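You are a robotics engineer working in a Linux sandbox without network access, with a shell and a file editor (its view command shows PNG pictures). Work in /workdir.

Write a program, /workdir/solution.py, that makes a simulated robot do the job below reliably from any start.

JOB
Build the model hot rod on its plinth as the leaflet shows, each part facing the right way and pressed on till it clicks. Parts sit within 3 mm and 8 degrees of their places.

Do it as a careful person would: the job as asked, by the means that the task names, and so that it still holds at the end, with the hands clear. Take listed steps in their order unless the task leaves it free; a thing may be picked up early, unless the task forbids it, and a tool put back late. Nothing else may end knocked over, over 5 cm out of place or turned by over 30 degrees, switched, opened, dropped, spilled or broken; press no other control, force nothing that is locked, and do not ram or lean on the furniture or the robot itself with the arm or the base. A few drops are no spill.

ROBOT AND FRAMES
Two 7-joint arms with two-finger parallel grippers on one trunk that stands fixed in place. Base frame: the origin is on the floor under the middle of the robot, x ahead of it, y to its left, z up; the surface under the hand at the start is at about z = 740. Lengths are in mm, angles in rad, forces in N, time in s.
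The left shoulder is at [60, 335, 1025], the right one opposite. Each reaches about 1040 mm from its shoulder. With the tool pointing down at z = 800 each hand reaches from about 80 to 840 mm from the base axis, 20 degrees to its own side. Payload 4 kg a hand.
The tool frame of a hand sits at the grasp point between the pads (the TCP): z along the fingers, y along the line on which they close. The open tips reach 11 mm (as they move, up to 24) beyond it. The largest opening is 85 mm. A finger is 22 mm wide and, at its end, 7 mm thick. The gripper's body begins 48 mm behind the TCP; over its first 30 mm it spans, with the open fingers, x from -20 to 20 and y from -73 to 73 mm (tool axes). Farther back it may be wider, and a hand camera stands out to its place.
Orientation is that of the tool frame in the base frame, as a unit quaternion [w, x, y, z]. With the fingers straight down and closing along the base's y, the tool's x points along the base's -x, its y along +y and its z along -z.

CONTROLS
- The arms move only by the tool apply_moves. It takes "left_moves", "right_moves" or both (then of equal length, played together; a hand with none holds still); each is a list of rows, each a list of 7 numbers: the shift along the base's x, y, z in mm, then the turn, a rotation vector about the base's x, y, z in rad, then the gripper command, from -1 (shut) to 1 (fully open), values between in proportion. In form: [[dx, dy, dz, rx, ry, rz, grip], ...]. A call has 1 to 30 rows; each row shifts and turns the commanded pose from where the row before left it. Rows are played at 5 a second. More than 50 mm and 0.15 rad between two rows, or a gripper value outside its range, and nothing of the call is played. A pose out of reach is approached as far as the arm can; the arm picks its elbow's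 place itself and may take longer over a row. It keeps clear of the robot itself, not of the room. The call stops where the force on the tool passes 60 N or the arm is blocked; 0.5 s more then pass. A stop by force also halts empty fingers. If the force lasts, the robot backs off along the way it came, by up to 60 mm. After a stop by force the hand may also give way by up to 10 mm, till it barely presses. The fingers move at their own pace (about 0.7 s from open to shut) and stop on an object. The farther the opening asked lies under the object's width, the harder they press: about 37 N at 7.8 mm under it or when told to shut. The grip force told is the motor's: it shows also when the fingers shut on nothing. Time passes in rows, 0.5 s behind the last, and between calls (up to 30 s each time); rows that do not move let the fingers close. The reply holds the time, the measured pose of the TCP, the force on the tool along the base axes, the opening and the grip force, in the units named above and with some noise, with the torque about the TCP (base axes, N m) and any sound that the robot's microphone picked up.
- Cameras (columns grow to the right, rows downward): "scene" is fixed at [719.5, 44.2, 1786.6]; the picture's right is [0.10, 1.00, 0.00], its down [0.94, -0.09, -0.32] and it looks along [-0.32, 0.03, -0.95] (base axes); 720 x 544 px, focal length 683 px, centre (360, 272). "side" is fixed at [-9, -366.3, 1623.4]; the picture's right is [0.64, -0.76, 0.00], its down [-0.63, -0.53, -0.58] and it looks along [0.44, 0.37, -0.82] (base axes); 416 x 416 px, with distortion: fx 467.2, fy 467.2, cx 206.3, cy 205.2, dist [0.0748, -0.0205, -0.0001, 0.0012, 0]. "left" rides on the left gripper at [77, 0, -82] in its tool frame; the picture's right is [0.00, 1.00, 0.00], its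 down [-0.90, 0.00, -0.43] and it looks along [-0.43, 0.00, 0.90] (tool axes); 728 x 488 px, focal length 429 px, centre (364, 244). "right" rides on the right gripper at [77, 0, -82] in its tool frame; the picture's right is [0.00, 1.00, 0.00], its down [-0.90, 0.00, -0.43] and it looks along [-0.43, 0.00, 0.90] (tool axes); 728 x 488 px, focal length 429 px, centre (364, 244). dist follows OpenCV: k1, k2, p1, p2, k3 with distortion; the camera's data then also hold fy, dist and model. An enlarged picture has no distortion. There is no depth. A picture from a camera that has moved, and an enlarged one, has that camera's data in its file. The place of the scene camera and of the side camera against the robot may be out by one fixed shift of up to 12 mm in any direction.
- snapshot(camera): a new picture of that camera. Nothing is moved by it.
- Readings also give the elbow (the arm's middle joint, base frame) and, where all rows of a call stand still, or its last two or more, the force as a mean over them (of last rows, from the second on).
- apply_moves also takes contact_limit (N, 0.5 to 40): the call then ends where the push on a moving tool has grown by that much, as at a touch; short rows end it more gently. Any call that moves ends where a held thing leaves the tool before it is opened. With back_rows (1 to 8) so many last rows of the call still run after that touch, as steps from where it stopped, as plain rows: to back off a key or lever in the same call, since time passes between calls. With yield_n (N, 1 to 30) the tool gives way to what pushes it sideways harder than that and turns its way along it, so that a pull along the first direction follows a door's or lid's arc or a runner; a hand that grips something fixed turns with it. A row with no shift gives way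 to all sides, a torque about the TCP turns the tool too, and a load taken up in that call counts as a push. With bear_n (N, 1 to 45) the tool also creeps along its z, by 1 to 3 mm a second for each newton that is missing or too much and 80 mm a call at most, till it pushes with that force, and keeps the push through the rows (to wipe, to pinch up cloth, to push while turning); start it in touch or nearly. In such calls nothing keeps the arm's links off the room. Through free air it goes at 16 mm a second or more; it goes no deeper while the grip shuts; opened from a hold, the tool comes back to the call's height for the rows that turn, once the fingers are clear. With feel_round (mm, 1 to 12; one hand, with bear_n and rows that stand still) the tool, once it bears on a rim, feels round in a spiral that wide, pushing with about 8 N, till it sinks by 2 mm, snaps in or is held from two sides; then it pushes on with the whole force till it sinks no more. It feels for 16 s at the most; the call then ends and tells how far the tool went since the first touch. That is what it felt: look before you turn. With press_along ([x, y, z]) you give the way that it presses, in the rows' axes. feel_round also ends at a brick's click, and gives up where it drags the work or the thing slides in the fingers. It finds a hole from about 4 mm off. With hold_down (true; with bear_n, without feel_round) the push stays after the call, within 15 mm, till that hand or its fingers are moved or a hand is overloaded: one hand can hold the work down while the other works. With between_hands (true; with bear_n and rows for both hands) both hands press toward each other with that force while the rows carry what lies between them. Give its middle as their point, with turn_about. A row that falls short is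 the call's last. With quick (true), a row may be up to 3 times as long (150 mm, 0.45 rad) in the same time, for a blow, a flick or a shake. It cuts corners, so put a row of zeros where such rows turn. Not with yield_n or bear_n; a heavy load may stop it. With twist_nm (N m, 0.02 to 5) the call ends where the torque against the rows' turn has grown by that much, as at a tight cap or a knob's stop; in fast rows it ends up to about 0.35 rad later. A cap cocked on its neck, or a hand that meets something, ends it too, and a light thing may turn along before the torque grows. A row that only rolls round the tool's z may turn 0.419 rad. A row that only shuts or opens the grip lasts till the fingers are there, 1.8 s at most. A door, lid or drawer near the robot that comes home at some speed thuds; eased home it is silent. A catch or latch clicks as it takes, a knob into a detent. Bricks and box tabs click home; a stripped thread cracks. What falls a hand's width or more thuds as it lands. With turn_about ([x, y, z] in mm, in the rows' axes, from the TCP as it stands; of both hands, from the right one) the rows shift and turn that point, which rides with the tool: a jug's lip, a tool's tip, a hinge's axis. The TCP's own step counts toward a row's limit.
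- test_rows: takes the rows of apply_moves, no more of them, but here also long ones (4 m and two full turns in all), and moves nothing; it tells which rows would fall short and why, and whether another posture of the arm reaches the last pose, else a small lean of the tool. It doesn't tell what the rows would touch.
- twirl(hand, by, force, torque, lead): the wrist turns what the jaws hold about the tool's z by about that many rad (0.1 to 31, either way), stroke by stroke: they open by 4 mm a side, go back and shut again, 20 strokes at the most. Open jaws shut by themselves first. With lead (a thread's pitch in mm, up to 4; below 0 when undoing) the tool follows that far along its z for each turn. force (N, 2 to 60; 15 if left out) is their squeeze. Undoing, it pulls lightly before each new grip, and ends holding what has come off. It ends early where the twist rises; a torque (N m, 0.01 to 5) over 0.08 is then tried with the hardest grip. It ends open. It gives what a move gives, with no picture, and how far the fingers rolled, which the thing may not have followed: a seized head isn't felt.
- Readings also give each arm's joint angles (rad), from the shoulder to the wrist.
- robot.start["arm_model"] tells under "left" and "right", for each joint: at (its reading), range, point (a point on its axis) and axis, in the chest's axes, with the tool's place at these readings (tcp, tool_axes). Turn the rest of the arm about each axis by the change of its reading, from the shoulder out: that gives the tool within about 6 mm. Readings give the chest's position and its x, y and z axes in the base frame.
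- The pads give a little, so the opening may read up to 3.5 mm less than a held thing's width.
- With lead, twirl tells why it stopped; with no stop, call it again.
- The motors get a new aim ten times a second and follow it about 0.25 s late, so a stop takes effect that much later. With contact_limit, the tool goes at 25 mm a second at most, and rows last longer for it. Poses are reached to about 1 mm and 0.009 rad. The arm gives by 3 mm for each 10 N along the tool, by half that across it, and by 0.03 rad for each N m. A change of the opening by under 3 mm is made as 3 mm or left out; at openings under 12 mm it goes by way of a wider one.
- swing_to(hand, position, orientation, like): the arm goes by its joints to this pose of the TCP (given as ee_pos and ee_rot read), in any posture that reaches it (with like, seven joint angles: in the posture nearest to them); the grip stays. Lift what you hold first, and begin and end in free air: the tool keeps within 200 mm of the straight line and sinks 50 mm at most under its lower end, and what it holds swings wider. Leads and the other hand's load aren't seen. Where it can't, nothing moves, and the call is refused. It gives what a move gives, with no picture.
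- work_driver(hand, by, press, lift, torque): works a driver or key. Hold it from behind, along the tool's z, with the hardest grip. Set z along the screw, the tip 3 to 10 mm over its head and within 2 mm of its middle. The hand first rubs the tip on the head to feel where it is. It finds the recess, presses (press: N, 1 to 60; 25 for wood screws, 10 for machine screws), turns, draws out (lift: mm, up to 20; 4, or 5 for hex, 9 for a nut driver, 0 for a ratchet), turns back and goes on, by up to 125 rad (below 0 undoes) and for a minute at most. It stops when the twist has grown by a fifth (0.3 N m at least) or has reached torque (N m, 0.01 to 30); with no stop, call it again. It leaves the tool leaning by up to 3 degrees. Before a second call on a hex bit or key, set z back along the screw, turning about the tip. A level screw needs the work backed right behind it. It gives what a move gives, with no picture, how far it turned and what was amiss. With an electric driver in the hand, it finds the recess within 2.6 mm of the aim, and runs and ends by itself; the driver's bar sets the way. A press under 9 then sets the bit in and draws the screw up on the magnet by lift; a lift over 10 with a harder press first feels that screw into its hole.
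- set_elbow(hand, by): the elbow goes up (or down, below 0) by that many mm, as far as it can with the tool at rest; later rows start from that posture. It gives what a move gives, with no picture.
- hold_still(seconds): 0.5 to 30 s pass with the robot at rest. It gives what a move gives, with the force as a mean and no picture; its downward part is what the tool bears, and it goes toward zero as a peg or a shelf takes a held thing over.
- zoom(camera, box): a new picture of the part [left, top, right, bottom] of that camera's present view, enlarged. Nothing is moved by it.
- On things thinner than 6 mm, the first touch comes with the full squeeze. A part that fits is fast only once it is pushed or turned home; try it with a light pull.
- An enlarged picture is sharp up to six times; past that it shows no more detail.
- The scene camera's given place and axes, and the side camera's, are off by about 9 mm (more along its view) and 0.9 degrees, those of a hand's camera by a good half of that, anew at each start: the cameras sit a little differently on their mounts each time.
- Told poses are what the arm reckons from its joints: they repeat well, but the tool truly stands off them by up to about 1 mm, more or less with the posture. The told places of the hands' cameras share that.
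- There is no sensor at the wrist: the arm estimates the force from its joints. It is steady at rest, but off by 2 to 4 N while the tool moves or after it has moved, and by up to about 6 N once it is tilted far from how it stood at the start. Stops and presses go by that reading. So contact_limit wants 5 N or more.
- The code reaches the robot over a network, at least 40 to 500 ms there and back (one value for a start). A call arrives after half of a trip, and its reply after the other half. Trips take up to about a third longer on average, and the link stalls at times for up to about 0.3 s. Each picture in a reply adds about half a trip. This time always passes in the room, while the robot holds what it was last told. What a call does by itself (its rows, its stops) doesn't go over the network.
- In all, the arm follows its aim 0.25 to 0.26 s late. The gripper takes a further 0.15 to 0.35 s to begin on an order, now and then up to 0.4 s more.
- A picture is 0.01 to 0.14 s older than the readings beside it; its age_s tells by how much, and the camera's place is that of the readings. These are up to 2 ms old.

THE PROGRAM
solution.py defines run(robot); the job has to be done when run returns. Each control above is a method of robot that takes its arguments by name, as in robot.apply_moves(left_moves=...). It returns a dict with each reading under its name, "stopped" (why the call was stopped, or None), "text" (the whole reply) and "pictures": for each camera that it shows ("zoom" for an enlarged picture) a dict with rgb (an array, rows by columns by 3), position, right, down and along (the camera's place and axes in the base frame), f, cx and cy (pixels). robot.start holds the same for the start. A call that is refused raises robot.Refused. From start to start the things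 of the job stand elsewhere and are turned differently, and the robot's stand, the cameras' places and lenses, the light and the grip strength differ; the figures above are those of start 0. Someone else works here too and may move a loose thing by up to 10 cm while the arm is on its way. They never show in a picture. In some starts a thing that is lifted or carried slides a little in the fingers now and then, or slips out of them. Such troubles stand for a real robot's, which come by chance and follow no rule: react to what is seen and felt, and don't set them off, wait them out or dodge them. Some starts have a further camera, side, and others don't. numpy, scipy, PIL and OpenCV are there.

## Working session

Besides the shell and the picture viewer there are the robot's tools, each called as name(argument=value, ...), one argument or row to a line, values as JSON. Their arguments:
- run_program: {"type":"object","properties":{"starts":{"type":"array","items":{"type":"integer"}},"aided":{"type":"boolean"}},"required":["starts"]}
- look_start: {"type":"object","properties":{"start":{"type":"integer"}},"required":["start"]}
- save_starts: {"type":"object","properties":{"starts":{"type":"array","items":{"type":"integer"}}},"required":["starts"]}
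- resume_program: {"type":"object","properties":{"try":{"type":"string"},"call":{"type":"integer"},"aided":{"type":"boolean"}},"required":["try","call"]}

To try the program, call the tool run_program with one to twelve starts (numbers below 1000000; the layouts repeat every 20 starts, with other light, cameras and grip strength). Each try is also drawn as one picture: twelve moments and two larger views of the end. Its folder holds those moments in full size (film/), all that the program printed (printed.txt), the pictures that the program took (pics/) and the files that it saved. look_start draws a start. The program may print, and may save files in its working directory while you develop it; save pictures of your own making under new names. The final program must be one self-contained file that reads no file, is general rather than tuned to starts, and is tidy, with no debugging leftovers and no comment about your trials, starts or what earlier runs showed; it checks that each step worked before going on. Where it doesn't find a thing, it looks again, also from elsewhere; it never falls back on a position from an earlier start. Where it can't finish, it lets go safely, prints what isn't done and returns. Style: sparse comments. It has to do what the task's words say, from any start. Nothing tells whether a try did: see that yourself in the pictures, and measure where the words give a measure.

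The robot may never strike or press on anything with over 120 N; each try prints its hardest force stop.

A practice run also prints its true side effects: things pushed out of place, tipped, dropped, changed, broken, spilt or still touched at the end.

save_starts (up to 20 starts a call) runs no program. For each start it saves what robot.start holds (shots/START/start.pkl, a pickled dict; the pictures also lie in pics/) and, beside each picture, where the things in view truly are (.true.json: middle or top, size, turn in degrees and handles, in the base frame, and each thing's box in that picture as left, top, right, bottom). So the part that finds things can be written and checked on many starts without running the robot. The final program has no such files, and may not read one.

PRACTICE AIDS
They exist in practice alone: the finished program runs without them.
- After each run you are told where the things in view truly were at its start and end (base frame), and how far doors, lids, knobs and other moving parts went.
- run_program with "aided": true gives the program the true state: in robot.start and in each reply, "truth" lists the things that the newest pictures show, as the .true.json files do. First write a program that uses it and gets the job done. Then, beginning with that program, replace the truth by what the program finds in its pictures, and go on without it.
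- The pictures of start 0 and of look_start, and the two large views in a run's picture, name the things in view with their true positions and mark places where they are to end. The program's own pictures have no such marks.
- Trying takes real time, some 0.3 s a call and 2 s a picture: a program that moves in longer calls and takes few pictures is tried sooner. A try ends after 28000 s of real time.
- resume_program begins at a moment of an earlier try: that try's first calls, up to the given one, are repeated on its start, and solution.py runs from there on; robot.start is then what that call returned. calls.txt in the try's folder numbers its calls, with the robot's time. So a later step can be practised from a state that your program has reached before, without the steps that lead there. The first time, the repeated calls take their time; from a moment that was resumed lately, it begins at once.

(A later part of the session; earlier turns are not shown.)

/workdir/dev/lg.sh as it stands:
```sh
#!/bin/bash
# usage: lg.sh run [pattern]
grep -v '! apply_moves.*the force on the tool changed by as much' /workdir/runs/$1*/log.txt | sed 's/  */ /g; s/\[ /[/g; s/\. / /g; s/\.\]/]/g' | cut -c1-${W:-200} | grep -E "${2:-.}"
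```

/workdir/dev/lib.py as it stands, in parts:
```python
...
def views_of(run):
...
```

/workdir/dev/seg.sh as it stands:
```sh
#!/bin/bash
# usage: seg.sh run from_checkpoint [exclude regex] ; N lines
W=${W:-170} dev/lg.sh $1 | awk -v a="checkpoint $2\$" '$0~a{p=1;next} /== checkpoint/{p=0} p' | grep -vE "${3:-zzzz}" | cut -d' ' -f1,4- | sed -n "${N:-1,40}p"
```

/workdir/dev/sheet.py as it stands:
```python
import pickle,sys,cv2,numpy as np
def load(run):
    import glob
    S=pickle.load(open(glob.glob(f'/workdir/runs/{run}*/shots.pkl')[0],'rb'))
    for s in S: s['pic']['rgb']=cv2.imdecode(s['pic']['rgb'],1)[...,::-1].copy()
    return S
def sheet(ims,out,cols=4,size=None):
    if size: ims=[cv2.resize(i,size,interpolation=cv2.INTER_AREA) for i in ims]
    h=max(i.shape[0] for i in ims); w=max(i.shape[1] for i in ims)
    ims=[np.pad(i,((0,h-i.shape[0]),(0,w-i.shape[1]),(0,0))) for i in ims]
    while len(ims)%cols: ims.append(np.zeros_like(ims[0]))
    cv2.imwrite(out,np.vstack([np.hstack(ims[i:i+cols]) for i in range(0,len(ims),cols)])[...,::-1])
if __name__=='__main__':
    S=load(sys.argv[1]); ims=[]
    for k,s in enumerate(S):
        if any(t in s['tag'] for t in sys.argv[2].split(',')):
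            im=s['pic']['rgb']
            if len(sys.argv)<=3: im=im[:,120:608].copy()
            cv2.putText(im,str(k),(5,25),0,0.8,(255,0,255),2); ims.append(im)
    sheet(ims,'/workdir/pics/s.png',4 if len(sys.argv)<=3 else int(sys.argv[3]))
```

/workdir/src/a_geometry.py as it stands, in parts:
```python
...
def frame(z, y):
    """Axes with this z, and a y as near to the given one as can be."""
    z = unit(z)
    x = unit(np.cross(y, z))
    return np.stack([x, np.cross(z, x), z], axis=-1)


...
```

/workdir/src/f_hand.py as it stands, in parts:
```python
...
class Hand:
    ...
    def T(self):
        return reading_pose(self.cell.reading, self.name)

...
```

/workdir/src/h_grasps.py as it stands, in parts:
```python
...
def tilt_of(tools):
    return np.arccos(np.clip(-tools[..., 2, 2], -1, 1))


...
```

View /workdir/pics/sf.png

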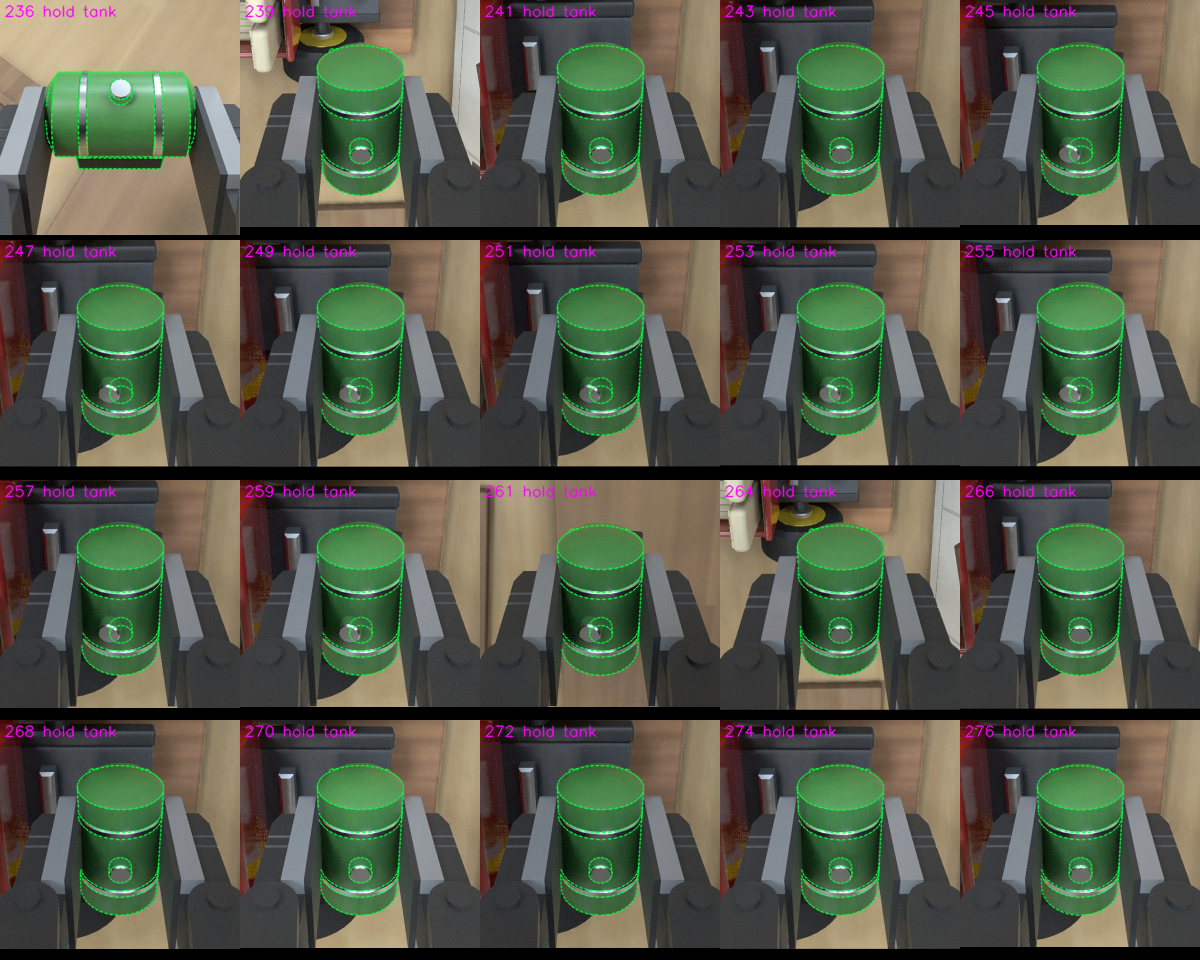

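```bash
cd /workdir; cat > dev/bias2.py <<'E'
import sys,re; sys.path.insert(0,'/workdir/dev')
from lib import *
from collections import defaultdict
nums=lambda s:np.array(re.findall(r'-?\d+\.?\d*',s),float)
rows=defaultdict(list)
for d in sorted(sum((glob.glob(f'/workdir/runs/{r}_*') for r in sys.argv[1:]),[])):
    get,R,F=views_of(os.path.basename(d)); L=open(d+'/log.txt').read().split('\n'); tries=[]
    for l in L:
        f=l.split(None,4)
        if len(f)<5: continue
        m=f[4]
        if m.startswith('off'): aim=nums(m.split(']')[0]); v=int(f[3][1:])-1; pend=True
        elif m.startswith('fed') and 'pend' in dir() and pend:
            pend=False; x=nums(m); rec=R[v]; T=rec['tool']; k=rec['held'][0]
            if k is None: continue
            P=T@rec['held'][1]; Fr=frame(-P[:3,2],T[:3,1])
            tries.append((k,aim,x[0],aim+(x[1:4]@Fr)[:2],rec['hand'],np.degrees(tilt_of(T)),rec['opening'],x[4:7]@Fr))
        elif m.startswith('MOUNTED') and tries:
            k,aim,short,b,h,tilt,w,force=tries[-1]
            rows[k].append(f"{d[-7:].split('t')[-1]}{h[0]} w{w:.0f} ({b[0]:.1f},{b[1]:.1f}) s"+','.join('%.1f'%t[2] for t in tries[-7:])); tries=[]
for k,r in rows.items():
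    if 'wheel' not in k: print(k+':',' | '.join(r))
E
python3 dev/bias2.py 025 026
```

```text
engine block: 1l w42 (0.4,-0.0) s1.0 | 3l w42 (-0.9,0.0) s0.2 | 4l w42 (-0.5,0.2) s3.5,3.6,0.6 | 0l w42 (0.6,1.1) s3.9,4.8,6.0,1.3 | 2l w42 (0.3,0.2) s0.3 | 4l w42 (-0.0,0.3) s-0.3 | 5l w42 (-0.2,-0.2) s0.3 | 6l w42 (0.8,-0.7) s1.1 | 7l w42 (0.2,0.1) s2.1 | 8l w42 (-0.2,0.2) s0.8 | 9l w42 (-0.4,0.1) s4.3,3.9,1.0
exhaust: 1l w31 (-1.1,0.4) s3.3,4.6,0.5 | 1l w31 (-0.4,-0.4) s4.0,4.3,-1.2 | 3l w31 (-0.7,0.2) s3.8,3.6,-0.2 | 3l w31 (-0.7,-0.1) s0.9 | 4l w31 (-0.8,-0.5) s3.7,3.0,2.4 | 4l w31 (0.3,-0.5) s1.1 | 0l w31 (-1.0,-0.0) s3.6,4.0,0.4 | 0l w31 (-1.3,-0.2) s4.0,2.9,2.0 | 2l w31 (0.8,0.0) s2.5 | 2l w31 (0.5,0.1) s4.1,0.8 | 4l w31 (0.5,0.1) s3.6,0.9 | 5l w31 (0.3,-0.4) s4.2,1.3 | 5l w31 (-0.5,0.6) s2.3 | 6l w31 (0.7,-0.4) s2.8 | 6r w31 (-0.3,0.0) s-0.2 | 6l w31 (-0.3,-0.2) s0.7 | 7l w31 (-0.6,0.5) s3.5,3.7,3.9,0.8 | 7l w31 (-0.5,-0.3) s1.1 | 8l w31 (-0.6,0.1) s4.0,4.5,0.6 | 8l w31 (0.5,-0.1) s3.9,1.0 | 9l w31 (0.2,-0.3) s3.4,3.7,3.4,3.9,-0.7 | 9l w31 (-0.6,-0.2) s0.2
blower: 1l w20 (-1.1,-0.3) s2.5 | 3l w40 (0.6,-0.4) s2.4 | 4l w20 (-0.8,0.5) s3.8,4.2,3.0,0.6 | 0l w20 (-1.3,0.2) s3.3,3.2,0.8 | 2l w20 (0.0,0.4) s1.1 | 5l w20 (0.3,0.1) s1.7 | 6l w20 (0.2,-0.1) s1.1 | 7l w20 (0.3,0.2) s1.2 | 8l w20 (-1.1,0.0) s3.6,4.2,1.1 | 9l w20 (-0.9,0.1) s3.5,4.5,1.2
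air scoop: 1l w28 (-0.2,1.0) s-0.9 | 3l w28 (-0.1,1.0) s3.6,4.4,3.8,1.1 | 4l w28 (-0.2,0.6) s1.1 | 0l w28 (0.1,1.0) s4.5,4.5,1.6 | 2l w28 (0.0,-0.8) s1.1 | 5l w26 (-0.9,-0.0) s1.4 | 6l w28 (0.1,-3.0) s5.5,5.4,5.7,6.0,1.5 | 8l w26 (0.1,0.1) s1.1,2.5,4.5,1.7,-0.2,1.0 | 9r w26 (0.1,0.4) s-0.4,0.5
headlamp bar: 1l w58 (-0.3,-0.1) s-1.9 | 3l w58 (-0.1,-0.4) s3.4,4.3,3.8,3.8,3.6,0.7 | 0l w12 (-0.0,-0.0) s1.1 | 2l w12 (-0.2,-0.2) s-0.0 | 5l w12 (-1.6,0.3) s3.4,4.5,0.1 | 6l w12 (-0.6,-0.4) s0.4 | 8l w12 (0.6,-0.2) s0.2 | 9l w12 (-0.8,0.1) s3.1,3.9,1.0
radiator: 1l w34 (-0.3,0.3) s-0.4 | 3l w34 (-0.1,0.4) s1.2 | 0l w34 (-0.7,-0.1) s0.9 | 2l w34 (0.1,-0.2) s4.2,0.8 | 5l w34 (1.4,-0.1) s2.6 | 6l w34 (-0.4,0.5) s0.5 | 8l w34 (-2.4,-0.1) s4.0,4.6,-0.7 | 9l w34 (0.6,0.4) s2.0
body: 1r w58 (-0.3,-0.1) s1.0 | 3r w58 (0.2,-0.0) s1.3 | 0r w58 (0.0,0.3) s1.5 | 2r w58 (-1.1,-0.0) s1.0 | 5r w58 (-0.3,0.2) s1.2 | 6r w58 (-0.1,0.1) s1.0 | 8r w58 (0.0,-0.2) s1.2 | 9r w58 (-0.2,-0.1) s0.6
steering column: 1r w23 (1.6,0.3) s3.4,0.9 | 3r w23 (1.1,-0.3) s3.0,0.2 | 0r w23 (0.5,-0.1) s1.4 | 2r w23 (-0.6,0.2) s1.8 | 5r w23 (-0.8,-0.4) s1.5 | 6r w23 (1.4,0.3) s3.5,1.1 | 8r w23 (-0.9,0.4) s2.8
seat: 1r w8 (0.6,0.1) s0.7 | 1r w8 (0.1,-0.3) s1.2 | 3r w8 (0.3,-0.2) s1.6 | 3r w8 (0.1,0.3) s0.5 | 0r w8 (-0.2,0.1) s0.9 | 0r w8 (-0.5,0.3) s0.7 | 2r w8 (-0.2,-0.2) s-0.3 | 2r w8 (-0.5,-0.7) s4.5,3.4,3.6,4.3,1.1 | 5r w8 (-0.1,0.0) s2.7 | 5r w8 (-0.3,0.5) s0.2 | 6r w8 (-0.0,-0.2) s2.5 | 6r w8 (-0.3,0.5) s3.1,1.2 | 8r w8 (0.2,0.4) s0.9 | 8r w8 (-0.2,0.1) s0.7
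windscreen: 1r w52 (-0.4,-0.0) s1.7 | 3r w52 (-0.7,0.3) s1.5 | 0r w52 (-0.8,-0.1) s-0.2 | 2r w52 (0.0,-0.1) s2.4 | 5r w52 (0.1,0.1) s2.1 | 6r w52 (-0.1,-0.4) s2.0 | 8r w52 (-0.2,-0.5) s2.0
tank: 1r w24 (0.1,0.2) s0.8 | 3r w24 (0.0,0.3) s0.1 | 0r w24 (0.1,-0.1) s0.2 | 2r w24 (-1.8,0.1) s4.5,4.1,4.6,3.1,1.0,0.1,-2.0 | 5r w24 (0.2,-0.4) s5.8,4.1,4.4,4.0,4.7,4.7,0.9 | 6r w24 (-0.6,-0.1) s3.3,4.7,0.1 | 8r w42 (-0.4,-0.6) s0.9
roll bar: 1r w45 (0.5,0.2) s3.3,0.1 | 3r w45 (-1.1,-0.2) s3.8,4.1,-0.4 | 0r w45 (-0.5,0.4) s4.1,4.1,3.8,0.7 | 2r w45 (-1.2,-0.0) s3.2,4.4,-0.4 | 5r w45 (0.4,-0.1) s0.4 | 8r w45 (-0.1,-0.2) s0.1
```

```bash
cd /workdir; N=1,44 W=150 dev/seg.sh 026_start6 m17 'press plan|examine| fed | off ' | cut -c1-140; echo; N=1,48 W=150 dev/seg.sh 026_start9 m12 'carry|press plan|examine| car ' | cut -c1-130
```

```text
1748 v286 plan roll bar right 4.64 up [-0 -0 1] tilt 0.16 w 44.93 room 12.00 None
1756 v288 plan roll bar right 4.45 up [0 -0 1] tilt 0.02 w 44.93 room 12.00 None
1761 v288 grip 45.20 44.93 38.20 [-0.3 0.1 -0.1]
1763 v288 carry 2 [53 -285 162] [115 -52 254]
1767 v289 hold (0.37 0.67 0.59) 0.67 [1.2 -0.66 0.83] [0.28 0.13 0.15]
1768 v290 car 0.49 (0.49 0.46 0.43) [-0.05 -0.78 -0.43] [0.07 0.01 -0.02]
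1772 v291 hold (0.55 0.53 0.46) 0.55 [-0.09 -0.06 -0.06] [-0.29 0.36 -0.04]
1773 v292 car 0.56 (0.56) [-0.17 -0.41 0 ] [0.01 -0 0.04]
1780 v292 MISSED roll bar
1783 v293 hold (0.47 0.49 0.40) 0.49 [0.4 0.34 0.27] [0.14 -0.69 -0.11]
1784 v294 car 0.55 (0.55) [0.06 0.18 -0.09] [0.01 0.01 0.05]
1791 v294 MISSED roll bar
1794 v295 hold (0.53 0.52 0.44) 0.53 [-0.02 -0.06 -0.01] [-0.18 -0.21 0 ]
1795 v296 car 0.55 (0.55) [-0.06 -0.06 0 ] [0.01 -0.02 0.04]
1801 v296 MISSED roll bar
1804 v297 hold (0.32 0.35 0.28) 0.40 [-1 -0 10.1] [0.1 -27.7 0.2]
1805 v298 car 0.56 (0.56) [0.17 0.27 -0.01] [-0.01 0.01 -0.05]
1821 v298 press [-4.2 -2.2 2.4 6.6 10.1 14.6 18.1 17.5 17.1] [2.9 -8.9 23.5] 43.20
1824 v299 hold (0.22 0.24 0.16) 0.36 [16.9 0 7.1] [-0.7 11 0.7]
1825 v300 car 0.49 (0.49 0.47 0.44) [-1.82 0.29 0.33] [-0.03 -0.02 -0.92]
1825 v300 on peg? [-17.1 3.9 -7.5] 10.91
1828 v301 hold (0.29 0.39 0.31) 0.53 [-6.3 -0 4.9] [-0.6 -7.2 1.4]
1829 v302 car 0.21 (0.20 0.21 0.19) [-2.3 2.03 -0.1 ] [0.12 0.01 0.87]
1829 v302 TROUBLE the car is not to be made out
1831 v302 ! apply_moves stopped in row 3 (right hand): the held thing left the tool; the commanded pose is now the measured one thud
1832 v302 carry 2 [63 -299 170] [107 -64 262]
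1834 v302 TROUBLE the roll bar has slipped out
2456 v398 found roll bar [407.9 -69.8 794.9][21 27 -44]
2462 v400 plan roll bar right 4.92 up [-0.54 0.14 0.83] tilt 33.62 w 44.93 room 12.00 None
2470 v402 plan roll bar right 4.79 up [-0.53 0.14 0.84] tilt 33.37 w 44.93 room 12.00 None
2475 v402 grip 45.20 44.93 37.50 [-0.6 -0.1 3.6]
2477 v402 carry 2 [23 -123 199] [60 -52 269]
2481 v403 hold (0.61 0.66 0.58) 0.66 [0.02 0.55 0.02] [-0.26 -0.1 -0.08]
2482 v404 car 0.14 (0.14 0.14 0.12) [-0.67 0.21 -0.29] [0.05 0.05 0.11]
2482 v404 carry 1 [-140 -52 203] [53 -13 372]
2488 v405 carry 1 [-140 -172 314] [-3 -17 372]
2494 v406 carry 1 [-7 -172 357] [263 111 622]
2497 v406 refused [-0.02 0.42 -1.08 1.42 -1.58 -0.45 2.08] [0.46 0.33 -0.81 1.29 -2.67 -1.54 1.91]
2505 v407 TROUBLE the car is not to be seen
2508 v407 carry 1 [-6 -249 158] [313 39 488]
2511 v407 refused [0.37 0.38 -0.25 1.64 -1.03 -0.03 1.89] [0.31 0.41 0.08 1.86 -0.05 0.87 1.89]
2517 v408 hold (0.29 0.27 0.18) 0.29 [-0.01 0.09 -0.01] [0.08 -0.12 -0.09]
2523 v408 plan roll bar right 4.46 up [0 0 1] tilt 0.00 w 44.93 room 12.00 None
2530 v410 plan roll bar right 4.69 up [-0 0 1] tilt 0.26 w 44.93 room 12.00 None

1069 v177 plan steering column right 28.31 up [0.01 0.99 0.12] tilt 0.86 w 14.40 room 12.00 [0 0.26 0.97]
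1077 v179 plan steering column right 27.94 up [0 0.99 0.13] tilt 0.31 w 14.40 room 12.00 [0 0.26 0.97]
1082 v179 grip 15.20 14.40 43.20 [0.3 -0.6 1.3]
1087 v179 ! swing_to stopped (right hand): the held thing left the tool; the commanded pose is now the measured one thud
1087 v179 TROUBLE the right arm was stopped: stopped (right hand): the held thing left the tool; the commanded pose is now the mea
1115 v183 found steering column [332.3 -424.3 747.4][48 65 -62]
1122 v185 plan steering column right 18.53 up [-0.97 -0 0.24] tilt 61.14 w 22.72 room 12.00 None
1129 v187 plan steering column right 18.35 up [-0.97 -0 0.24] tilt 61.21 w 22.72 room 12.00 None
1134 v187 grip 22.90 22.72 43.70 [2.1 -1.3 -0.2]
1141 v188 hold (0.48 0.48 0.38) 0.48 [-0.65 -0.19 -0.4 ] [0.2 4 -0.2]
1146 v190 hold (0.50 0.48 0.40) 0.50 [-0.01 -0.03 -0.01] [-0.03 0.06 0.01]
1149 v191 off [0 0] [0.12 0.24 -0.29] [0.5 0.2 2.2] tilt 19.11
1154 v191 fed 3.01 [0.8 0.1 3 ] [-1.7 -1.7 11.3]
1154 v191 MISSED steering column
1157 v192 hold (0.46 0.44 0.35) 0.46 [-0.09 0.01 -0.06] [0.09 -0.05 -0.05]
1160 v193 off [1.4 0 ] [-0.57 1.14 0.58] [-1.6 0.9 0.8] tilt 19.07
1164 v193 fed 3.38 [0.5 0.4 3.4] [-3.4 -1.8 11.5]
1164 v193 MISSED steering column
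1167 v194 hold (0.45 0.43 0.36) 0.45 [-0.08 -0 -0.05] [0.08 0.05 -0.04]
1170 v195 off [-1.4 0 ] [-0.11 -0.24 0.36] [1 -0.4 0.6] tilt 19.12
1174 v195 fed 4.86 [1.1 0.7 4.9] [-0.7 -1.3 12 ]
1174 v195 MISSED steering column
1177 v196 hold (0.45 0.43 0.35) 0.45 [-0.01 -0.01 -0 ] [-0.05 -0 0.01]
1180 v197 off [0 1.4] [-0.47 0.12 0.29] [1.4 -0.2 1.6] tilt 19.10
1184 v197 fed 3.39 [0.4 0.6 3.4] [1.3 0.2 10.7]
1184 v197 MISSED steering column
1187 v198 hold (0.42 0.41 0.35) 0.42 [-0.03 -0.04 -0.01] [-0.05 0.03 0 ]
1190 v199 off [0 -1.4] [0.34 0.12 0.09] [0.5 0 1.6] tilt 19.13
1194 v199 fed 4.39 [0.7 0.2 4.4] [0.3 0.5 12.9]
1194 v199 MISSED steering column
1197 v200 hold (0.44 0.39 0.29) 0.44 [-0.06 -0.03 -0.04] [-0.05 0.03 0.01]
1200 v201 off [0 0] [-0.08 0.1 -0.84] [0.9 0.8 0.2] tilt 19.17
1204 v201 fed 3.56 [0.8 -0.3 3.6] [0.6 -1.4 10.3]
1204 v201 MISSED steering column
1207 v202 hold (0.43 0.39 0.33) 0.43 [0.06 -0.05 0.04] [-0.02 0.1 -0.01]
1210 v203 off [1.4 1.4] [-0.19 0.23 -0.23] [-1.2 1.1 2 ] tilt 19.26
1214 v203 fed 4.17 [0.7 0.8 4.2] [-2.7 -0.8 11.8]
1214 v203 MISSED steering column
1217 v204 hold (0.37 0.41 0.34) 0.42 [-6.7 -0.5 10.3] [-0.3 5.2 -0 ]
1220 v205 off [-1.4 -1.4] [-0.51 0.93 1.34] [-3.4 -0.3 3.5] tilt 24.48
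1222 v205 fed -0.06 [0.8 -0.67 -0.06] [-0.6 0.9 0.2]
1233 v205 press [-0.6 3.1 6.9 10.4 13.7 17.1 20.5 23.2 26.5 29.1 30.3] [-1.2 -0.6 33.8] 22.90
1236 v206 hold (0.38 0.38 0.28) 0.39 [44.5 0.1 -20.6] [0.1 73.7 -0.3]
1237 v207 on peg? [-67.2 -4.8 16.6] 74.34
1240 v208 hold (0.42 0.42 0.33) 0.46 [8.1 -0.8 12.7] [-0.14 1.27 0.22]
1241 v209 TROUBLE the fingers have no room to put the steering column on
1248 v210 hold (0.13 0.12 0.02) 0.35 [-12.9 -0 -76.9] [-0 92.9 -0 ]
1251 v211 hold (0.32 0.36 0.24) 0.50 [-28.2 0 -13.9] [0 23.2 -0 ]
```

```bash
cd /workdir; wc -l src/*.py; cat mk.sh; ls; ls dev
```

```text
   308 src/a_geometry.py
    36 src/b_kit.py
   112 src/b_parts.py
   219 src/c_vision.py
    52 src/c_zcolour.py
    51 src/d_gripper.py
    63 src/e_arm.py
   294 src/f_hand.py
   127 src/g_layout.py
   183 src/g_search.py
   205 src/h_grasps.py
    75 src/h_kcell.py
   175 src/i_survey.py
   166 src/j_plan.py
   116 src/k_work.py
   187 src/l_mount.py
   100 src/m_run.py
  2469 total
#!/bin/bash
# usage: mk.sh [extra files]
cat /workdir/src/*.py /workdir/dev/dev.py $@ > /workdir/solution.py
python3 -m py_compile /workdir/solution.py
__pycache__
dev
mk.sh
pics
runs
shots
solution.py
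src
src_025
start0
ba.py
bias.py
bias2.py
cal005.pkl
carfit.py
chassis.pkl
chassis2.pkl
corr0.pkl
dev.py
from.sh
hd.py
init0.pkl
lab.pkl
lg.sh
lib.py
models.py
ortho.py
p2.py
p4.py
p5.py
p6.py
pfit.py
raw.py
rec.py
retune.py
routes.py
scene0.pkl
scene1.pkl
scene2.pkl
scene4.pkl
scene6.pkl
scene7.pkl
seg.sh
sf.py
sheet.py
sum.sh
survey_head.py
t1.py
t2.py
t3.py
t4.py
tune.py
x1.py
x2.py
x3.py
x4.py
xh.py
xr.py
```

```bash
cd /workdir; cat src/a_geometry.py src/b_kit.py src/b_parts.py
```

```text
"""Builds the model hot rod on its plinth, in the order of the leaflet.

Every part is modelled as a union of convex pieces. The hand cameras are calibrated on the
chassis, parts are located by fitting their edges to several pictures, and a part that lies
the wrong way up is turned over on the table. Lengths are in mm; poses are 4x4.
"""
import itertools
import re
from contextlib import suppress
from copy import copy
from functools import cached_property, lru_cache

import cv2
import numpy as np
from scipy.sparse import csr_matrix
from scipy.sparse.csgraph import dijkstra
from scipy.spatial import ConvexHull, cKDTree
from scipy.spatial.transform import Rotation

X, Y, Z = np.eye(3)
HANDS = ('left', 'right')


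# ---------------------------------------------------------------- geometry

def unit(v):
    v = np.asarray(v, float)
    return v / np.maximum(np.linalg.norm(v, axis=-1, keepdims=True), 1e-12)


def turn(vector):
    return cv2.Rodrigues(np.asarray(vector, float))[0]


def turn_vector(R):
    return Rotation.from_matrix(R).as_rotvec()


def pose(p=(0, 0, 0), R=np.eye(3)):
    T = np.eye(4)
    T[:3, :3], T[:3, 3] = R, p
    return T


def inverse(T):
    return pose(-T[:3, :3].T @ T[:3, 3], T[:3, :3].T)


def apply(T, points):
    return np.asarray(points, float) @ T[:3, :3].T + T[:3, 3]


def shifted(T, by):
    return pose(T[:3, 3] + by, T[:3, :3])


def nudged(T, step, pivot):
    """T shifted by step[:3] and turned by step[3:] about the pivot, in the outer frame."""
    R = turn(step[3:])
    return pose(pivot + step[:3] - R @ pivot, R) @ T


def gap(A, B, point=(0, 0, 0)):
    """Distance at a point of the body, and angle, between two of its poses."""
    cos = (np.trace(A[:3, :3].T @ B[:3, :3]) - 1) / 2
    return np.linalg.norm(apply(A, point) - apply(B, point)), np.arccos(np.clip(cos, -1, 1))


def frame(z, y):
    """Axes with this z, and a y as near to the given one as can be."""
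    z = unit(z)
    x = unit(np.cross(y, z))
    return np.stack([x, np.cross(z, x), z], axis=-1)


def across(v):
    return unit(np.cross(v, X if abs(v[0]) < 0.8 * np.linalg.norm(v) else Y))


def sphere_points(n):
    k = np.arange(n) + 0.5
    z, a = 1 - 2 * k / n, np.pi * (1 + 5 ** 0.5) * k
    return np.c_[np.sqrt(1 - z * z) * np.cos(a), np.sqrt(1 - z * z) * np.sin(a), z]


def box(x, y, z):
    """Corners of a box; a single number stands for the span from -it to +it."""
    spans = [(-s, s) if np.isscalar(s) else s for s in (x, y, z)]
    return np.array(list(itertools.product(*spans)), float)


def circle(centre, axis, radius, n=16):
    u = across(axis)
    a = np.arange(n)[:, None] * 2 * np.pi / n
    return np.asarray(centre) + radius * (np.cos(a) * u + np.sin(a) * np.cross(unit(axis), u))


def lathe(origin, axis, profile, n=16):
    return np.vstack([circle(np.asarray(origin) + at * unit(axis), axis, r, n) for at, r in profile])


def rod(a, b, radius, n=16):
    axis = np.subtract(b, a)
    return lathe(a, axis, [(0, radius), (np.linalg.norm(axis), radius)], n)


def tube(path, radius, n=12):
    """Convex pieces of a pipe with mitred bends."""
    path = np.asarray(path, float)
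    way = unit(np.diff(path, axis=0))
    mitres = unit(np.vstack([way[:1], way[:-1] + way[1:], way[-1:]]))
    pieces = []
    for k, along in enumerate(way):
        ring = circle((0, 0, 0), along, radius, n)
        pieces.append(np.vstack([path[j] + ring - np.outer(ring @ mitres[j] / (along @ mitres[j]), along)
                                 for j in (k, k + 1)]))
    return pieces


def mirrored(points):
    """The points (x, y, z) together with (x, -y, z)."""
    points = np.asarray(points, float)
    return np.vstack([points, points * [1, -1, 1]])


def peg(x, y, z, half_x, half_y):
    return np.vstack([box(half_x, half_y, (0, 4.1)), box(half_x - 0.9, half_y - 0.9, (4.1, 5))]) + [x, y, z]


def panel(x, y, z):
    """The corners, in order, of a box that is flat in one of its spans."""
    corners = box(x, y, z)
    flat = np.ptp(corners, axis=0).argmin()
    return corners.reshape(2, 2, 2, 3).take(0, flat).reshape(4, 3)[[0, 1, 3, 2]]


def socket(half_x, half_y):
    return 'any', panel(half_x, half_y, 0)


class Solid:
    """A union of convex pieces, each given by its corner points."""

    def __init__(self, pieces):
        self.pieces = [np.asarray(p, float) for p in pieces]
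        self.hulls = [ConvexHull(p) for p in self.pieces]
        planes = [h.equations[np.unique(h.equations.round(3) + 0.0, axis=0, return_index=True)[1]]
                  for h in self.hulls]
        self.planes = [p.astype(np.float32) for p in planes]
        self.all_planes = np.vstack(self.planes)
        self.starts = np.cumsum([0] + [len(p) for p in planes[:-1]])
        self.corners = np.vstack(self.pieces)
        self.low, self.high = self.corners.min(0), self.corners.max(0)
        self.centre = (self.low + self.high) / 2
        self.radius = np.linalg.norm(self.corners - self.centre, axis=1).max()
        self.middles = np.array([(p.min(0) + p.max(0)) / 2 for p in self.pieces])
        self.radii = np.array([np.linalg.norm(p - m, axis=1).max() for p, m in zip(self.pieces, self.middles)])
        self.opaque = np.ones(len(self.pieces), bool)

    @cached_property
    def outermost(self):
        return self.corners[ConvexHull(self.corners).vertices]

    def piece_distances(self, points):
        """For each piece and point, how far outside the point is (below 0 inside)."""
        heights = self.all_planes[:, :3] @ np.asarray(points, np.float32).T + self.all_planes[:, 3:]
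        return np.maximum.reduceat(heights, self.starts, axis=0)

    def distance(self, points):
        return self.piece_distances(points).min(0)

    def hides(self, points, eye, skin=0.12):
        """Whether the solid stands between each point and the eye."""
        rays = eye - points
        to_middles = self.middles - eye
        reach = to_middles @ unit(rays).T
        near = self.opaque[:, None] & ((to_middles ** 2).sum(1)[:, None] - reach ** 2 < self.radii[:, None] ** 2)
        hidden = np.zeros(len(points), bool)
        starts, rays = points.astype(np.float32), rays.astype(np.float32)
        for planes, candidates in zip(self.planes, near):
            k = np.flatnonzero(candidates & ~hidden)
            if len(k):
                slope = planes[:, :3] @ rays[k].T + 1e-9
                t = -(planes[:, :3] @ starts[k].T + planes[:, 3:] + skin) / slope
                enter = np.where(slope < 0, t, 0).max(0, initial=0)
                hidden[k] = enter < np.where(slope > 0, t, 1).min(0, initial=1)
        return hidden

    def spans(self, points, way):
        """Where the lines through the points along a way first enter and last leave the solid."""
        first, last = np.full(len(points), np.inf), np.full(len(points), -np.inf)
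        for planes in self.planes:
            slope = planes[:, :3] @ way + 1e-9
            t = -(points @ planes[:, :3].T + planes[:, 3]) / slope
            enter, leave = t[:, slope < 0].max(1), t[:, slope > 0].min(1)
            hit = enter < leave
            first[hit], last[hit] = np.minimum(first, enter)[hit], np.maximum(last, leave)[hit]
        return first, last

    def hull_edges(self):
        """(piece, corner, corner, normal, normal) for each edge of each piece."""
        for i, h in enumerate(self.hulls):
            normals = h.equations[:, :3]
            for f, k in zip(*np.nonzero(h.neighbors > np.arange(len(normals))[:, None])):
                g = h.neighbors[f, k]
                if normals[f] @ normals[g] < 0.9995:
                    a, b = np.delete(h.simplices[f], k)
                    yield i, a, b, normals[f], normals[g]

    def surface(self, step):
        """Evenly spread points of the outer surface, their normals and their pieces."""
        points, normals, owners = [], [], []
        for i, (h, corners) in enumerate(zip(self.hulls, self.pieces)):
            triangles = corners[h.simplices]
            sides = triangles[:, 1:] - triangles[:, :1]
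            area = np.linalg.norm(np.cross(sides[:, 0], sides[:, 1]), axis=1) / 2
            n = int(area.sum() / step ** 2 * 5) + 8
            rng = np.random.default_rng(i)
            f = rng.choice(len(area), n, p=area / area.sum())
            uv = rng.random((n, 2))
            uv = np.where(uv.sum(1, keepdims=True) > 1, 1 - uv, uv)
            points.append(triangles[f, 0] + np.einsum('nk,nkj->nj', uv, sides[f]))
            normals.append(h.equations[f, :3])
            owners.append(np.full(n, i))
        points, normals, owners = np.vstack(points), np.vstack(normals), np.concatenate(owners)
        keep = thinned(points, step)
        keep = keep[self.distance(points[keep] + 0.1 * normals[keep]) > 0]
        return points[keep], normals[keep], owners[keep]


def thinned(points, step):
    cells = np.floor(points / step).astype(np.int64) + 2 ** 19
    return np.unique(cells @ [2 ** 40, 2 ** 20, 1], return_index=True)[1]


class Shape(Solid):
    """A solid with paint, and with points along the edges that a picture can show."""

    def __init__(self, painted, decals=(), step=1.5):
        super().__init__([piece for _, piece in painted])
        self.paints = np.array([paint for paint, _ in painted], object)
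        self.step, self.opaque = step, self.paints != 'glass'
        outlines = [outline for _, outline in decals]
        self.nodes = np.vstack([self.corners, *outlines])
        first = np.cumsum([0] + [len(p) for p in self.pieces])
        edges = [(first[i] + a, first[i] + b, i, n, m) for i, a, b, n, m in self.hull_edges()]
        at = first[-1]
        for outline in outlines:
            edges += [(at + k, at + (k + 1) % len(outline), -1, X, -X) for k in range(len(outline))]
            at += len(outline)
        a, b, owner, n1, n2 = (np.array(v) for v in zip(*edges))
        length = np.linalg.norm(self.nodes[b] - self.nodes[a], axis=1)
        count = np.maximum(np.round(length / step), 1).astype(int)
        k = np.repeat(np.arange(len(a)), count)
        t = (np.concatenate([np.arange(c) for c in count]) + 0.5) / count[k]
        points = self.nodes[a[k]] * (1 - t[:, None]) + self.nodes[b[k]] * t[:, None]
        tangents = unit(self.nodes[b[k]] - self.nodes[a[k]])
        crease = (n1[k] * n2[k]).sum(1) < np.cos(0.6)
        keep = (self.piece_distances(points)[self.opaque].min(0) > -0.1) & (self.opaque[owner[k]] | (owner[k] < 0))
        keep &= ~(crease & self.is_seam(points, tangents) & (owner[k] >= 0))
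        k = k[keep]
        self.edge_points, self.tangents, self.crease = points[keep], tangents[keep], crease[keep]
        self.faces, self.lengths, self.edge_owner = (n1[k], n2[k]), (length / count)[k], owner[k]
        self.anchors = a[k], b[k], t[keep]
        self.spots, self.spot_normals, owners = self.surface(1.3 * step)
        self.spot_paints = self.paints[owners]
        for paint, outline in decals:
            if paint:
                normal = unit(np.cross(outline[1] - outline[0], outline[2] - outline[0]))
                slab = Solid([np.vstack([outline - 0.3 * normal, outline + 0.3 * normal])])
                self.spot_paints[slab.distance(self.spots) < 0] = paint

    def is_seam(self, points, tangents):
        """Where two pieces of one paint meet flush, or a pipe goes on, there is no edge to see."""
        u = unit(np.cross(tangents, [0.53, 0.71, 0.46]))
        v = np.cross(tangents, u)
        inside = np.array([self.piece_distances(points + 0.2 * (np.cos(a) * u + np.sin(a) * v)) < 0
                           for a in np.arange(12) * np.pi / 6]) & self.opaque[:, None]
        touched, filled = inside.any(0), inside.any(1).sum(0)
        paints = sum(touched[self.paints == paint].any(0).astype(int) for paint in set(self.paints))
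        return (filled == 12) | ((touched.sum(0) > 1) & (abs(filled - 6) <= 1) & (paints == 1))

    def seen_edges(self, eye):
        """Indices of the edge points that show from the eye (given in the shape's frame)."""
        rays = eye - self.edge_points
        a, b = ((rays * n).sum(1) > 0 for n in self.faces)
        k = np.flatnonzero((a != b) | (self.crease & a))
        k = k[abs((unit(rays[k]) * self.tangents[k]).sum(1)) < 0.96]
        return k[~self.hides(self.edge_points[k], eye)]

    def seen_spots(self, eye):
        """Indices of the surface points that show from the eye, and the area that each stands for."""
        facing = (unit(eye - self.spots) * self.spot_normals).sum(1)
        k = np.flatnonzero(facing > 0.1)
        k = k[~self.hides(self.spots[k], eye)]
        return k, facing[k] * (1.15 * self.step) ** 2


class Assembly(Shape):
    """Shapes, each in its place, as one."""

    def __init__(self, placed):
        Solid.__init__(self, [apply(T, piece) for shape, T in placed for piece in shape.pieces])
        self.edge_points = np.vstack([apply(T, shape.edge_points) for shape, T in placed])
        self.tangents = np.vstack([shape.tangents @ T[:3, :3].T for shape, T in placed])
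        self.faces = [np.vstack([shape.faces[k] @ T[:3, :3].T for shape, T in placed]) for k in (0, 1)]
        for name in ('crease', 'lengths', 'opaque'):
            setattr(self, name, np.concatenate([getattr(shape, name) for shape, _ in placed]))


# ---------------------------------------------------------------- the kit
# The car's nose points along -x. A part's origin is the middle of its socket's mouth.

TABLE, BOARD, DECK = 740.0, 8.0, 49.0
FRONT_AXLE, REAR_AXLE = (-88, 36, 37.9), (76, 33, 42.9)
HOLD_DOWN_SPOTS = [(x, 15, DECK) for x in range(-98, 99, 14)] + [(x, y, 15.6) for x in (-125, 124) for y in (0, 30)]


def chassis_shape():
    pieces = [('wood', box(134.5, 61.6, (0, 15.6))), ('frame', box((-110.5, 108.5), 17.1, (45, DECK)))]
    pieces += [('steel', peg(x, 0, DECK, a, b)) for x, a, b in (
        (-104, 2.5, 6), (-87, 2.5, 8), (-48, 10, 5), (26, 14, 8), (73, 2.5, 10), (97, 4, 6))]
    pieces += [('black', rod((x, 0, 15.6), (x, 0, 45), 5.9)) for x in (-50, 40)]
    for (x, y, z), radius, end, paint in ((FRONT_AXLE, 2.6, 44.7, 'steel'), (REAR_AXLE, 4.1, 51.5, 'frame')):
        pieces.append((paint, rod((x, 2.7 - y, z), (x, y - 2.7, z), radius)))
        for out in (Y, -Y):
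            pieces += [('steel', lathe((x, 0, z), out, [(y - 2.7, 6.4), (y, 6.4)])),
                       ('steel', lathe((x, 0, z), out, [(y, 2.25), (end - 0.9, 2.25), (end, 1.35)]))]
    for s in (1, -1):
        pieces += [('frame', box((-111.6, 109.6), (s * 17.1, s * 22.65), (41.1, 48.35))),
                   ('frame', box((-65.8, -30.2), (s * 22.65, s * 36.9), (43.9, DECK))),
                   ('steel', peg(-48, s * 31, DECK, 9, 2.45))]
    return Shape(pieces, step=2.5)


def stand_shape():
    lean = turn(0.535 * Y)
    cells = [(None, panel(0, (y - 100, y), (z, z + 88)) @ lean.T) for y in (200, 100, 0, -100) for z in (14, 102, 190)]
    return Shape([('white', box((0, 3), 210, (3, 309)) @ lean.T)], cells, step=8)


CHASSIS, STAND = chassis_shape(), stand_shape()
MAT = Shape([('wood', box(99.6, 119.6, (0, BOARD)))], step=5)
RACK = Shape([('wood', box(25.6, 81.6, (0, BOARD)))], step=5)


def wheel_model(radius, width):
    """The hole is at z = 0, the whitewall at z = width."""
    tyre = lathe((0, 0, 0), Z, [(0, radius - 2.6), (2.6, radius), (width - 2.6, radius), (width, radius - 2.6)], 32)
    inner = [('yellow', circle((0, 0, 0), Z, 0.59 * radius, 24)), ('any', circle((0, 0, 0), Z, 2.6, 12))]
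    outer = [(paint, circle((0, 0, width), Z, share * radius, 24)) for paint, share in (('white', 0.78), ('hub', 0.59))]
    return [('black', tyre)], inner + outer


def engine_model():
    length, waist, knee, top = 20.0, 12.0, 15.0, 30.1
    vee = mirrored([(x, y, z) for x in (-length, length) for y, z in ((waist, knee), (20.3, 23.4), (12.0, top))])
    bell = mirrored([(x, y, z) for x, y, span in ((length, 11.4, (1.4, 22.6)), (30.7, 6.1, (2.5, 12.3))) for z in span])
    cover = box(17.5, 3.3, 1.1) @ turn(-0.73 * X).T + [0, 16.8, 27.6]
    pulley = lathe((0, 0, 12.3), X, [(x, 6.8) for x in (-24.4, -21.1)])
    return [('orange', box(length, waist, (0, knee))), ('orange', vee), ('steel', bell), ('black', pulley),
            ('steel', cover), ('steel', cover * [1, -1, 1]), ('steel', peg(0, 0, top, 6.9, 4.0))], [socket(10.3, 5.3)]


def blower_model():
    length, width, top, shaft, belt = 14.7, 9.9, 14.7, 8.0, -20.9
    ribs = [(None, panel((x - 0.6, x + 0.6), (y, y), (2.2, 14.4))) for x in np.arange(-3, 4) * 4.0 for y in (width, -width)]
    return [('steel', box(length, width, (0, top))), ('steel', peg(0, 0, top, 6.0, 3.0)),
            ('steel', rod((-length, 0, shaft), (belt, 0, shaft), 2.9)),
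            ('black', rod((-24.2, 0, shaft), (belt, 0, shaft), 6.4))], [socket(7.3, 4.4)] + ribs


def scoop_model():
    foot, front, rear, wide, slim = 7.5, -16.1, 12.0, 13.0, 7.3
    hood = mirrored([(front, wide, foot), (front, wide, 17.8), (-2.8, 11.9, 17.3), (rear, slim, 10.7), (rear, slim, foot)])
    holes = [('red', circle((front, y * 7.9, 13.0), X, 3.6, 12)) for y in (-1, 0, 1)]
    return [('blue', box(9.8, 7.7, (0, foot))), ('blue', hood)], [socket(6.3, 3.3)] + holes


def radiator_model():
    depth, width, top = 6.0, 17.0, 41.9
    shell = mirrored([(x, y, z) for x in (-depth, depth) for y, z in ((width, 0), (width, 34.1), (14.1, 38.9), (5.1, top))])
    grille = 'grille', panel((-depth, -depth), 13.1, (7.1, 34.0))
    return [('brass', shell), ('steel', rod((0, 0, top), (0, 0, 44.6), 2.4))], [socket(2.8, 8.4), grille]


def lamps_model():
    spread, bar = 22.0, np.array([0.2, 0, 9.8])
    lamp = lathe((0, spread, 15.6), X, [(-5.2, 7.0), (-2.2, 6.6), (2.2, 5.4), (5.5, 2.0)])
    return [('steel', box(5.7, 10.7, (0, 11.5))), ('steel', rod(bar - spread * Y, bar + spread * Y, 1.5, 10)),
            ('any', lamp), ('any', lamp * [1, -1, 1])], [socket(2.9, 6.3)]


def exhaust_model():
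    """The pipes bend toward -y."""
    top, root, bore = 9.5, 1.0, 3.1
    path = np.array([(0, root, top), (0, root, 18.9), (0, -6.9, 29.1)])
    places = (np.arange(4)[:, None] - 3 / 2) * 8.4 * X
    pipes = [('white', piece + at) for piece in tube(path, bore, 10) for at in places]
    mouths = [('black', circle(path[2] + at, path[2] - path[1], 2.3, 10)) for at in places]
    return [('white', box(16.9, 5.9, (0, top)))] + pipes, [socket(9.3, 2.8)] + mouths


def body_model():
    front, dash, back, rear, inner, outer, floor, dash_top = -37.6, -26.0, 35.0, 38.0, 25.6, 28.6, 8.5, 30.4
    wall, seat = box((dash, back), (inner, outer), (floor, 28.2)), peg(14, 25 / 2, floor, 5, 4)
    pieces = [('red', piece) for piece in (
        box((front, rear), outer, (0, floor)), box((front, dash), outer, (floor, dash_top)),
        box((back, rear), outer, (floor, 32.2)), wall, wall * [1, -1, 1])]
    pieces += [('steel', piece) for piece in (
        seat, seat * [1, -1, 1], peg(-17, -25 / 2, floor, 3, 3), peg(-32, 0, dash_top, 2, 12))]
    return pieces, [socket(14.3, 8.3), ('black', panel((dash, back), inner, (floor, floor)))]


def seat_model():
    width, front, back, rear, cushion, edge = 10.8, -12.5, 9.6, 17.2, 10.0, 2.2
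    ball = np.vstack([circle(edge * np.sin(a) * X, X, edge * np.cos(a), 12) for a in np.radians([-90, -60, -30, 0, 30, 60, 90])])
    rest = (box((back + edge, rear - edge), width - edge, (7, 43.5 - edge))[:, None] + ball).reshape(-1, 3)
    seams = [(None, panel((front + 1, back - 1), (y, y + 4), (cushion, cushion))) for y in (-6, 2)]
    return [('cream', piece) for piece in (
        box((front, 11.7), width, (0, cushion)), box((11, rear), width, (0, 6.8)), rest,
        box((back - 0.9, back), 9.8, (cushion, 40.8)))], [socket(5.3, 4.3)] + seams


def column_model():
    top, hub = 10.4, np.array([4.7, 0, 36.7])
    ring = circle(hub, turn(0.44 * Y) @ Z, 10.0, 16)
    rim = tube(np.vstack([ring[-1:], ring, ring[:2]]), 1.4, 12)[1:-1]
    return [('black', box(7.2, 6.8, (0, top))), ('steel', rod((0, 0, top), hub, 1.7, 10))] + [
        ('black', piece) for piece in rim], [socket(3.3, 3.3)]


def windscreen_model():
    """What shows of the chrome frame is the glint along its middle."""
    foot, width, height, corner = 7.4, 24.3, 31.2, 1.5
    side = np.array([(0, width, foot), (0, width, height - corner), (0, width - corner, height)])
    path = np.vstack([side, side[::-1] * [1, -1, 1]])
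    faint = [('glass', piece) for piece in [box(1 / 2, width - 1, (foot, height - 1)), *tube(path, 3 / 2)]]
    return [('steel', piece) for piece in [box(5.4, 25.7, (0, foot)), *tube(path, 0.4)]] + faint, [socket(2.5, 12.3)]


def roll_bar_model():
    foot, width, height, bend, rung = 8.5, 20.1, 62.0, 8.6, 35.9
    side = np.array([(0, width, foot)] + [(0, width - bend * (1 - np.cos(a)), height - bend * (1 - np.sin(a)))
                                          for a in np.radians([0, 30, 60, 90])])
    hoop = tube(np.vstack([side, side[::-1] * [1, -1, 1]]), 2.5)
    return [('yellow', piece) for piece in (
        box(5.9, 23.9, (0, foot)), rod((0, -width, rung), (0, width, rung), 2.2, 12), *hoop)], [socket(2.8, 10.3)]


def tank_model():
    axis, radius = 19.5, 12.0
    drum = mirrored(lathe((0, 0, axis), Y, [(18.1, radius), (20.2, 7.9), (21.2, 3.0)], 24))
    bands = [(None, circle((0, side * y, axis), Y, radius + 1 / 20, 24)) for side in (1, -1) for y in (8.9, 11.1)]
    return [('black', box(9.7, 12.8, (0, 9.9))), ('green', drum),
            ('steel', rod((0, 0, axis + radius), (0, 0, 34.6), 3.0))], [socket(4.3, 6.3)] + bands
```

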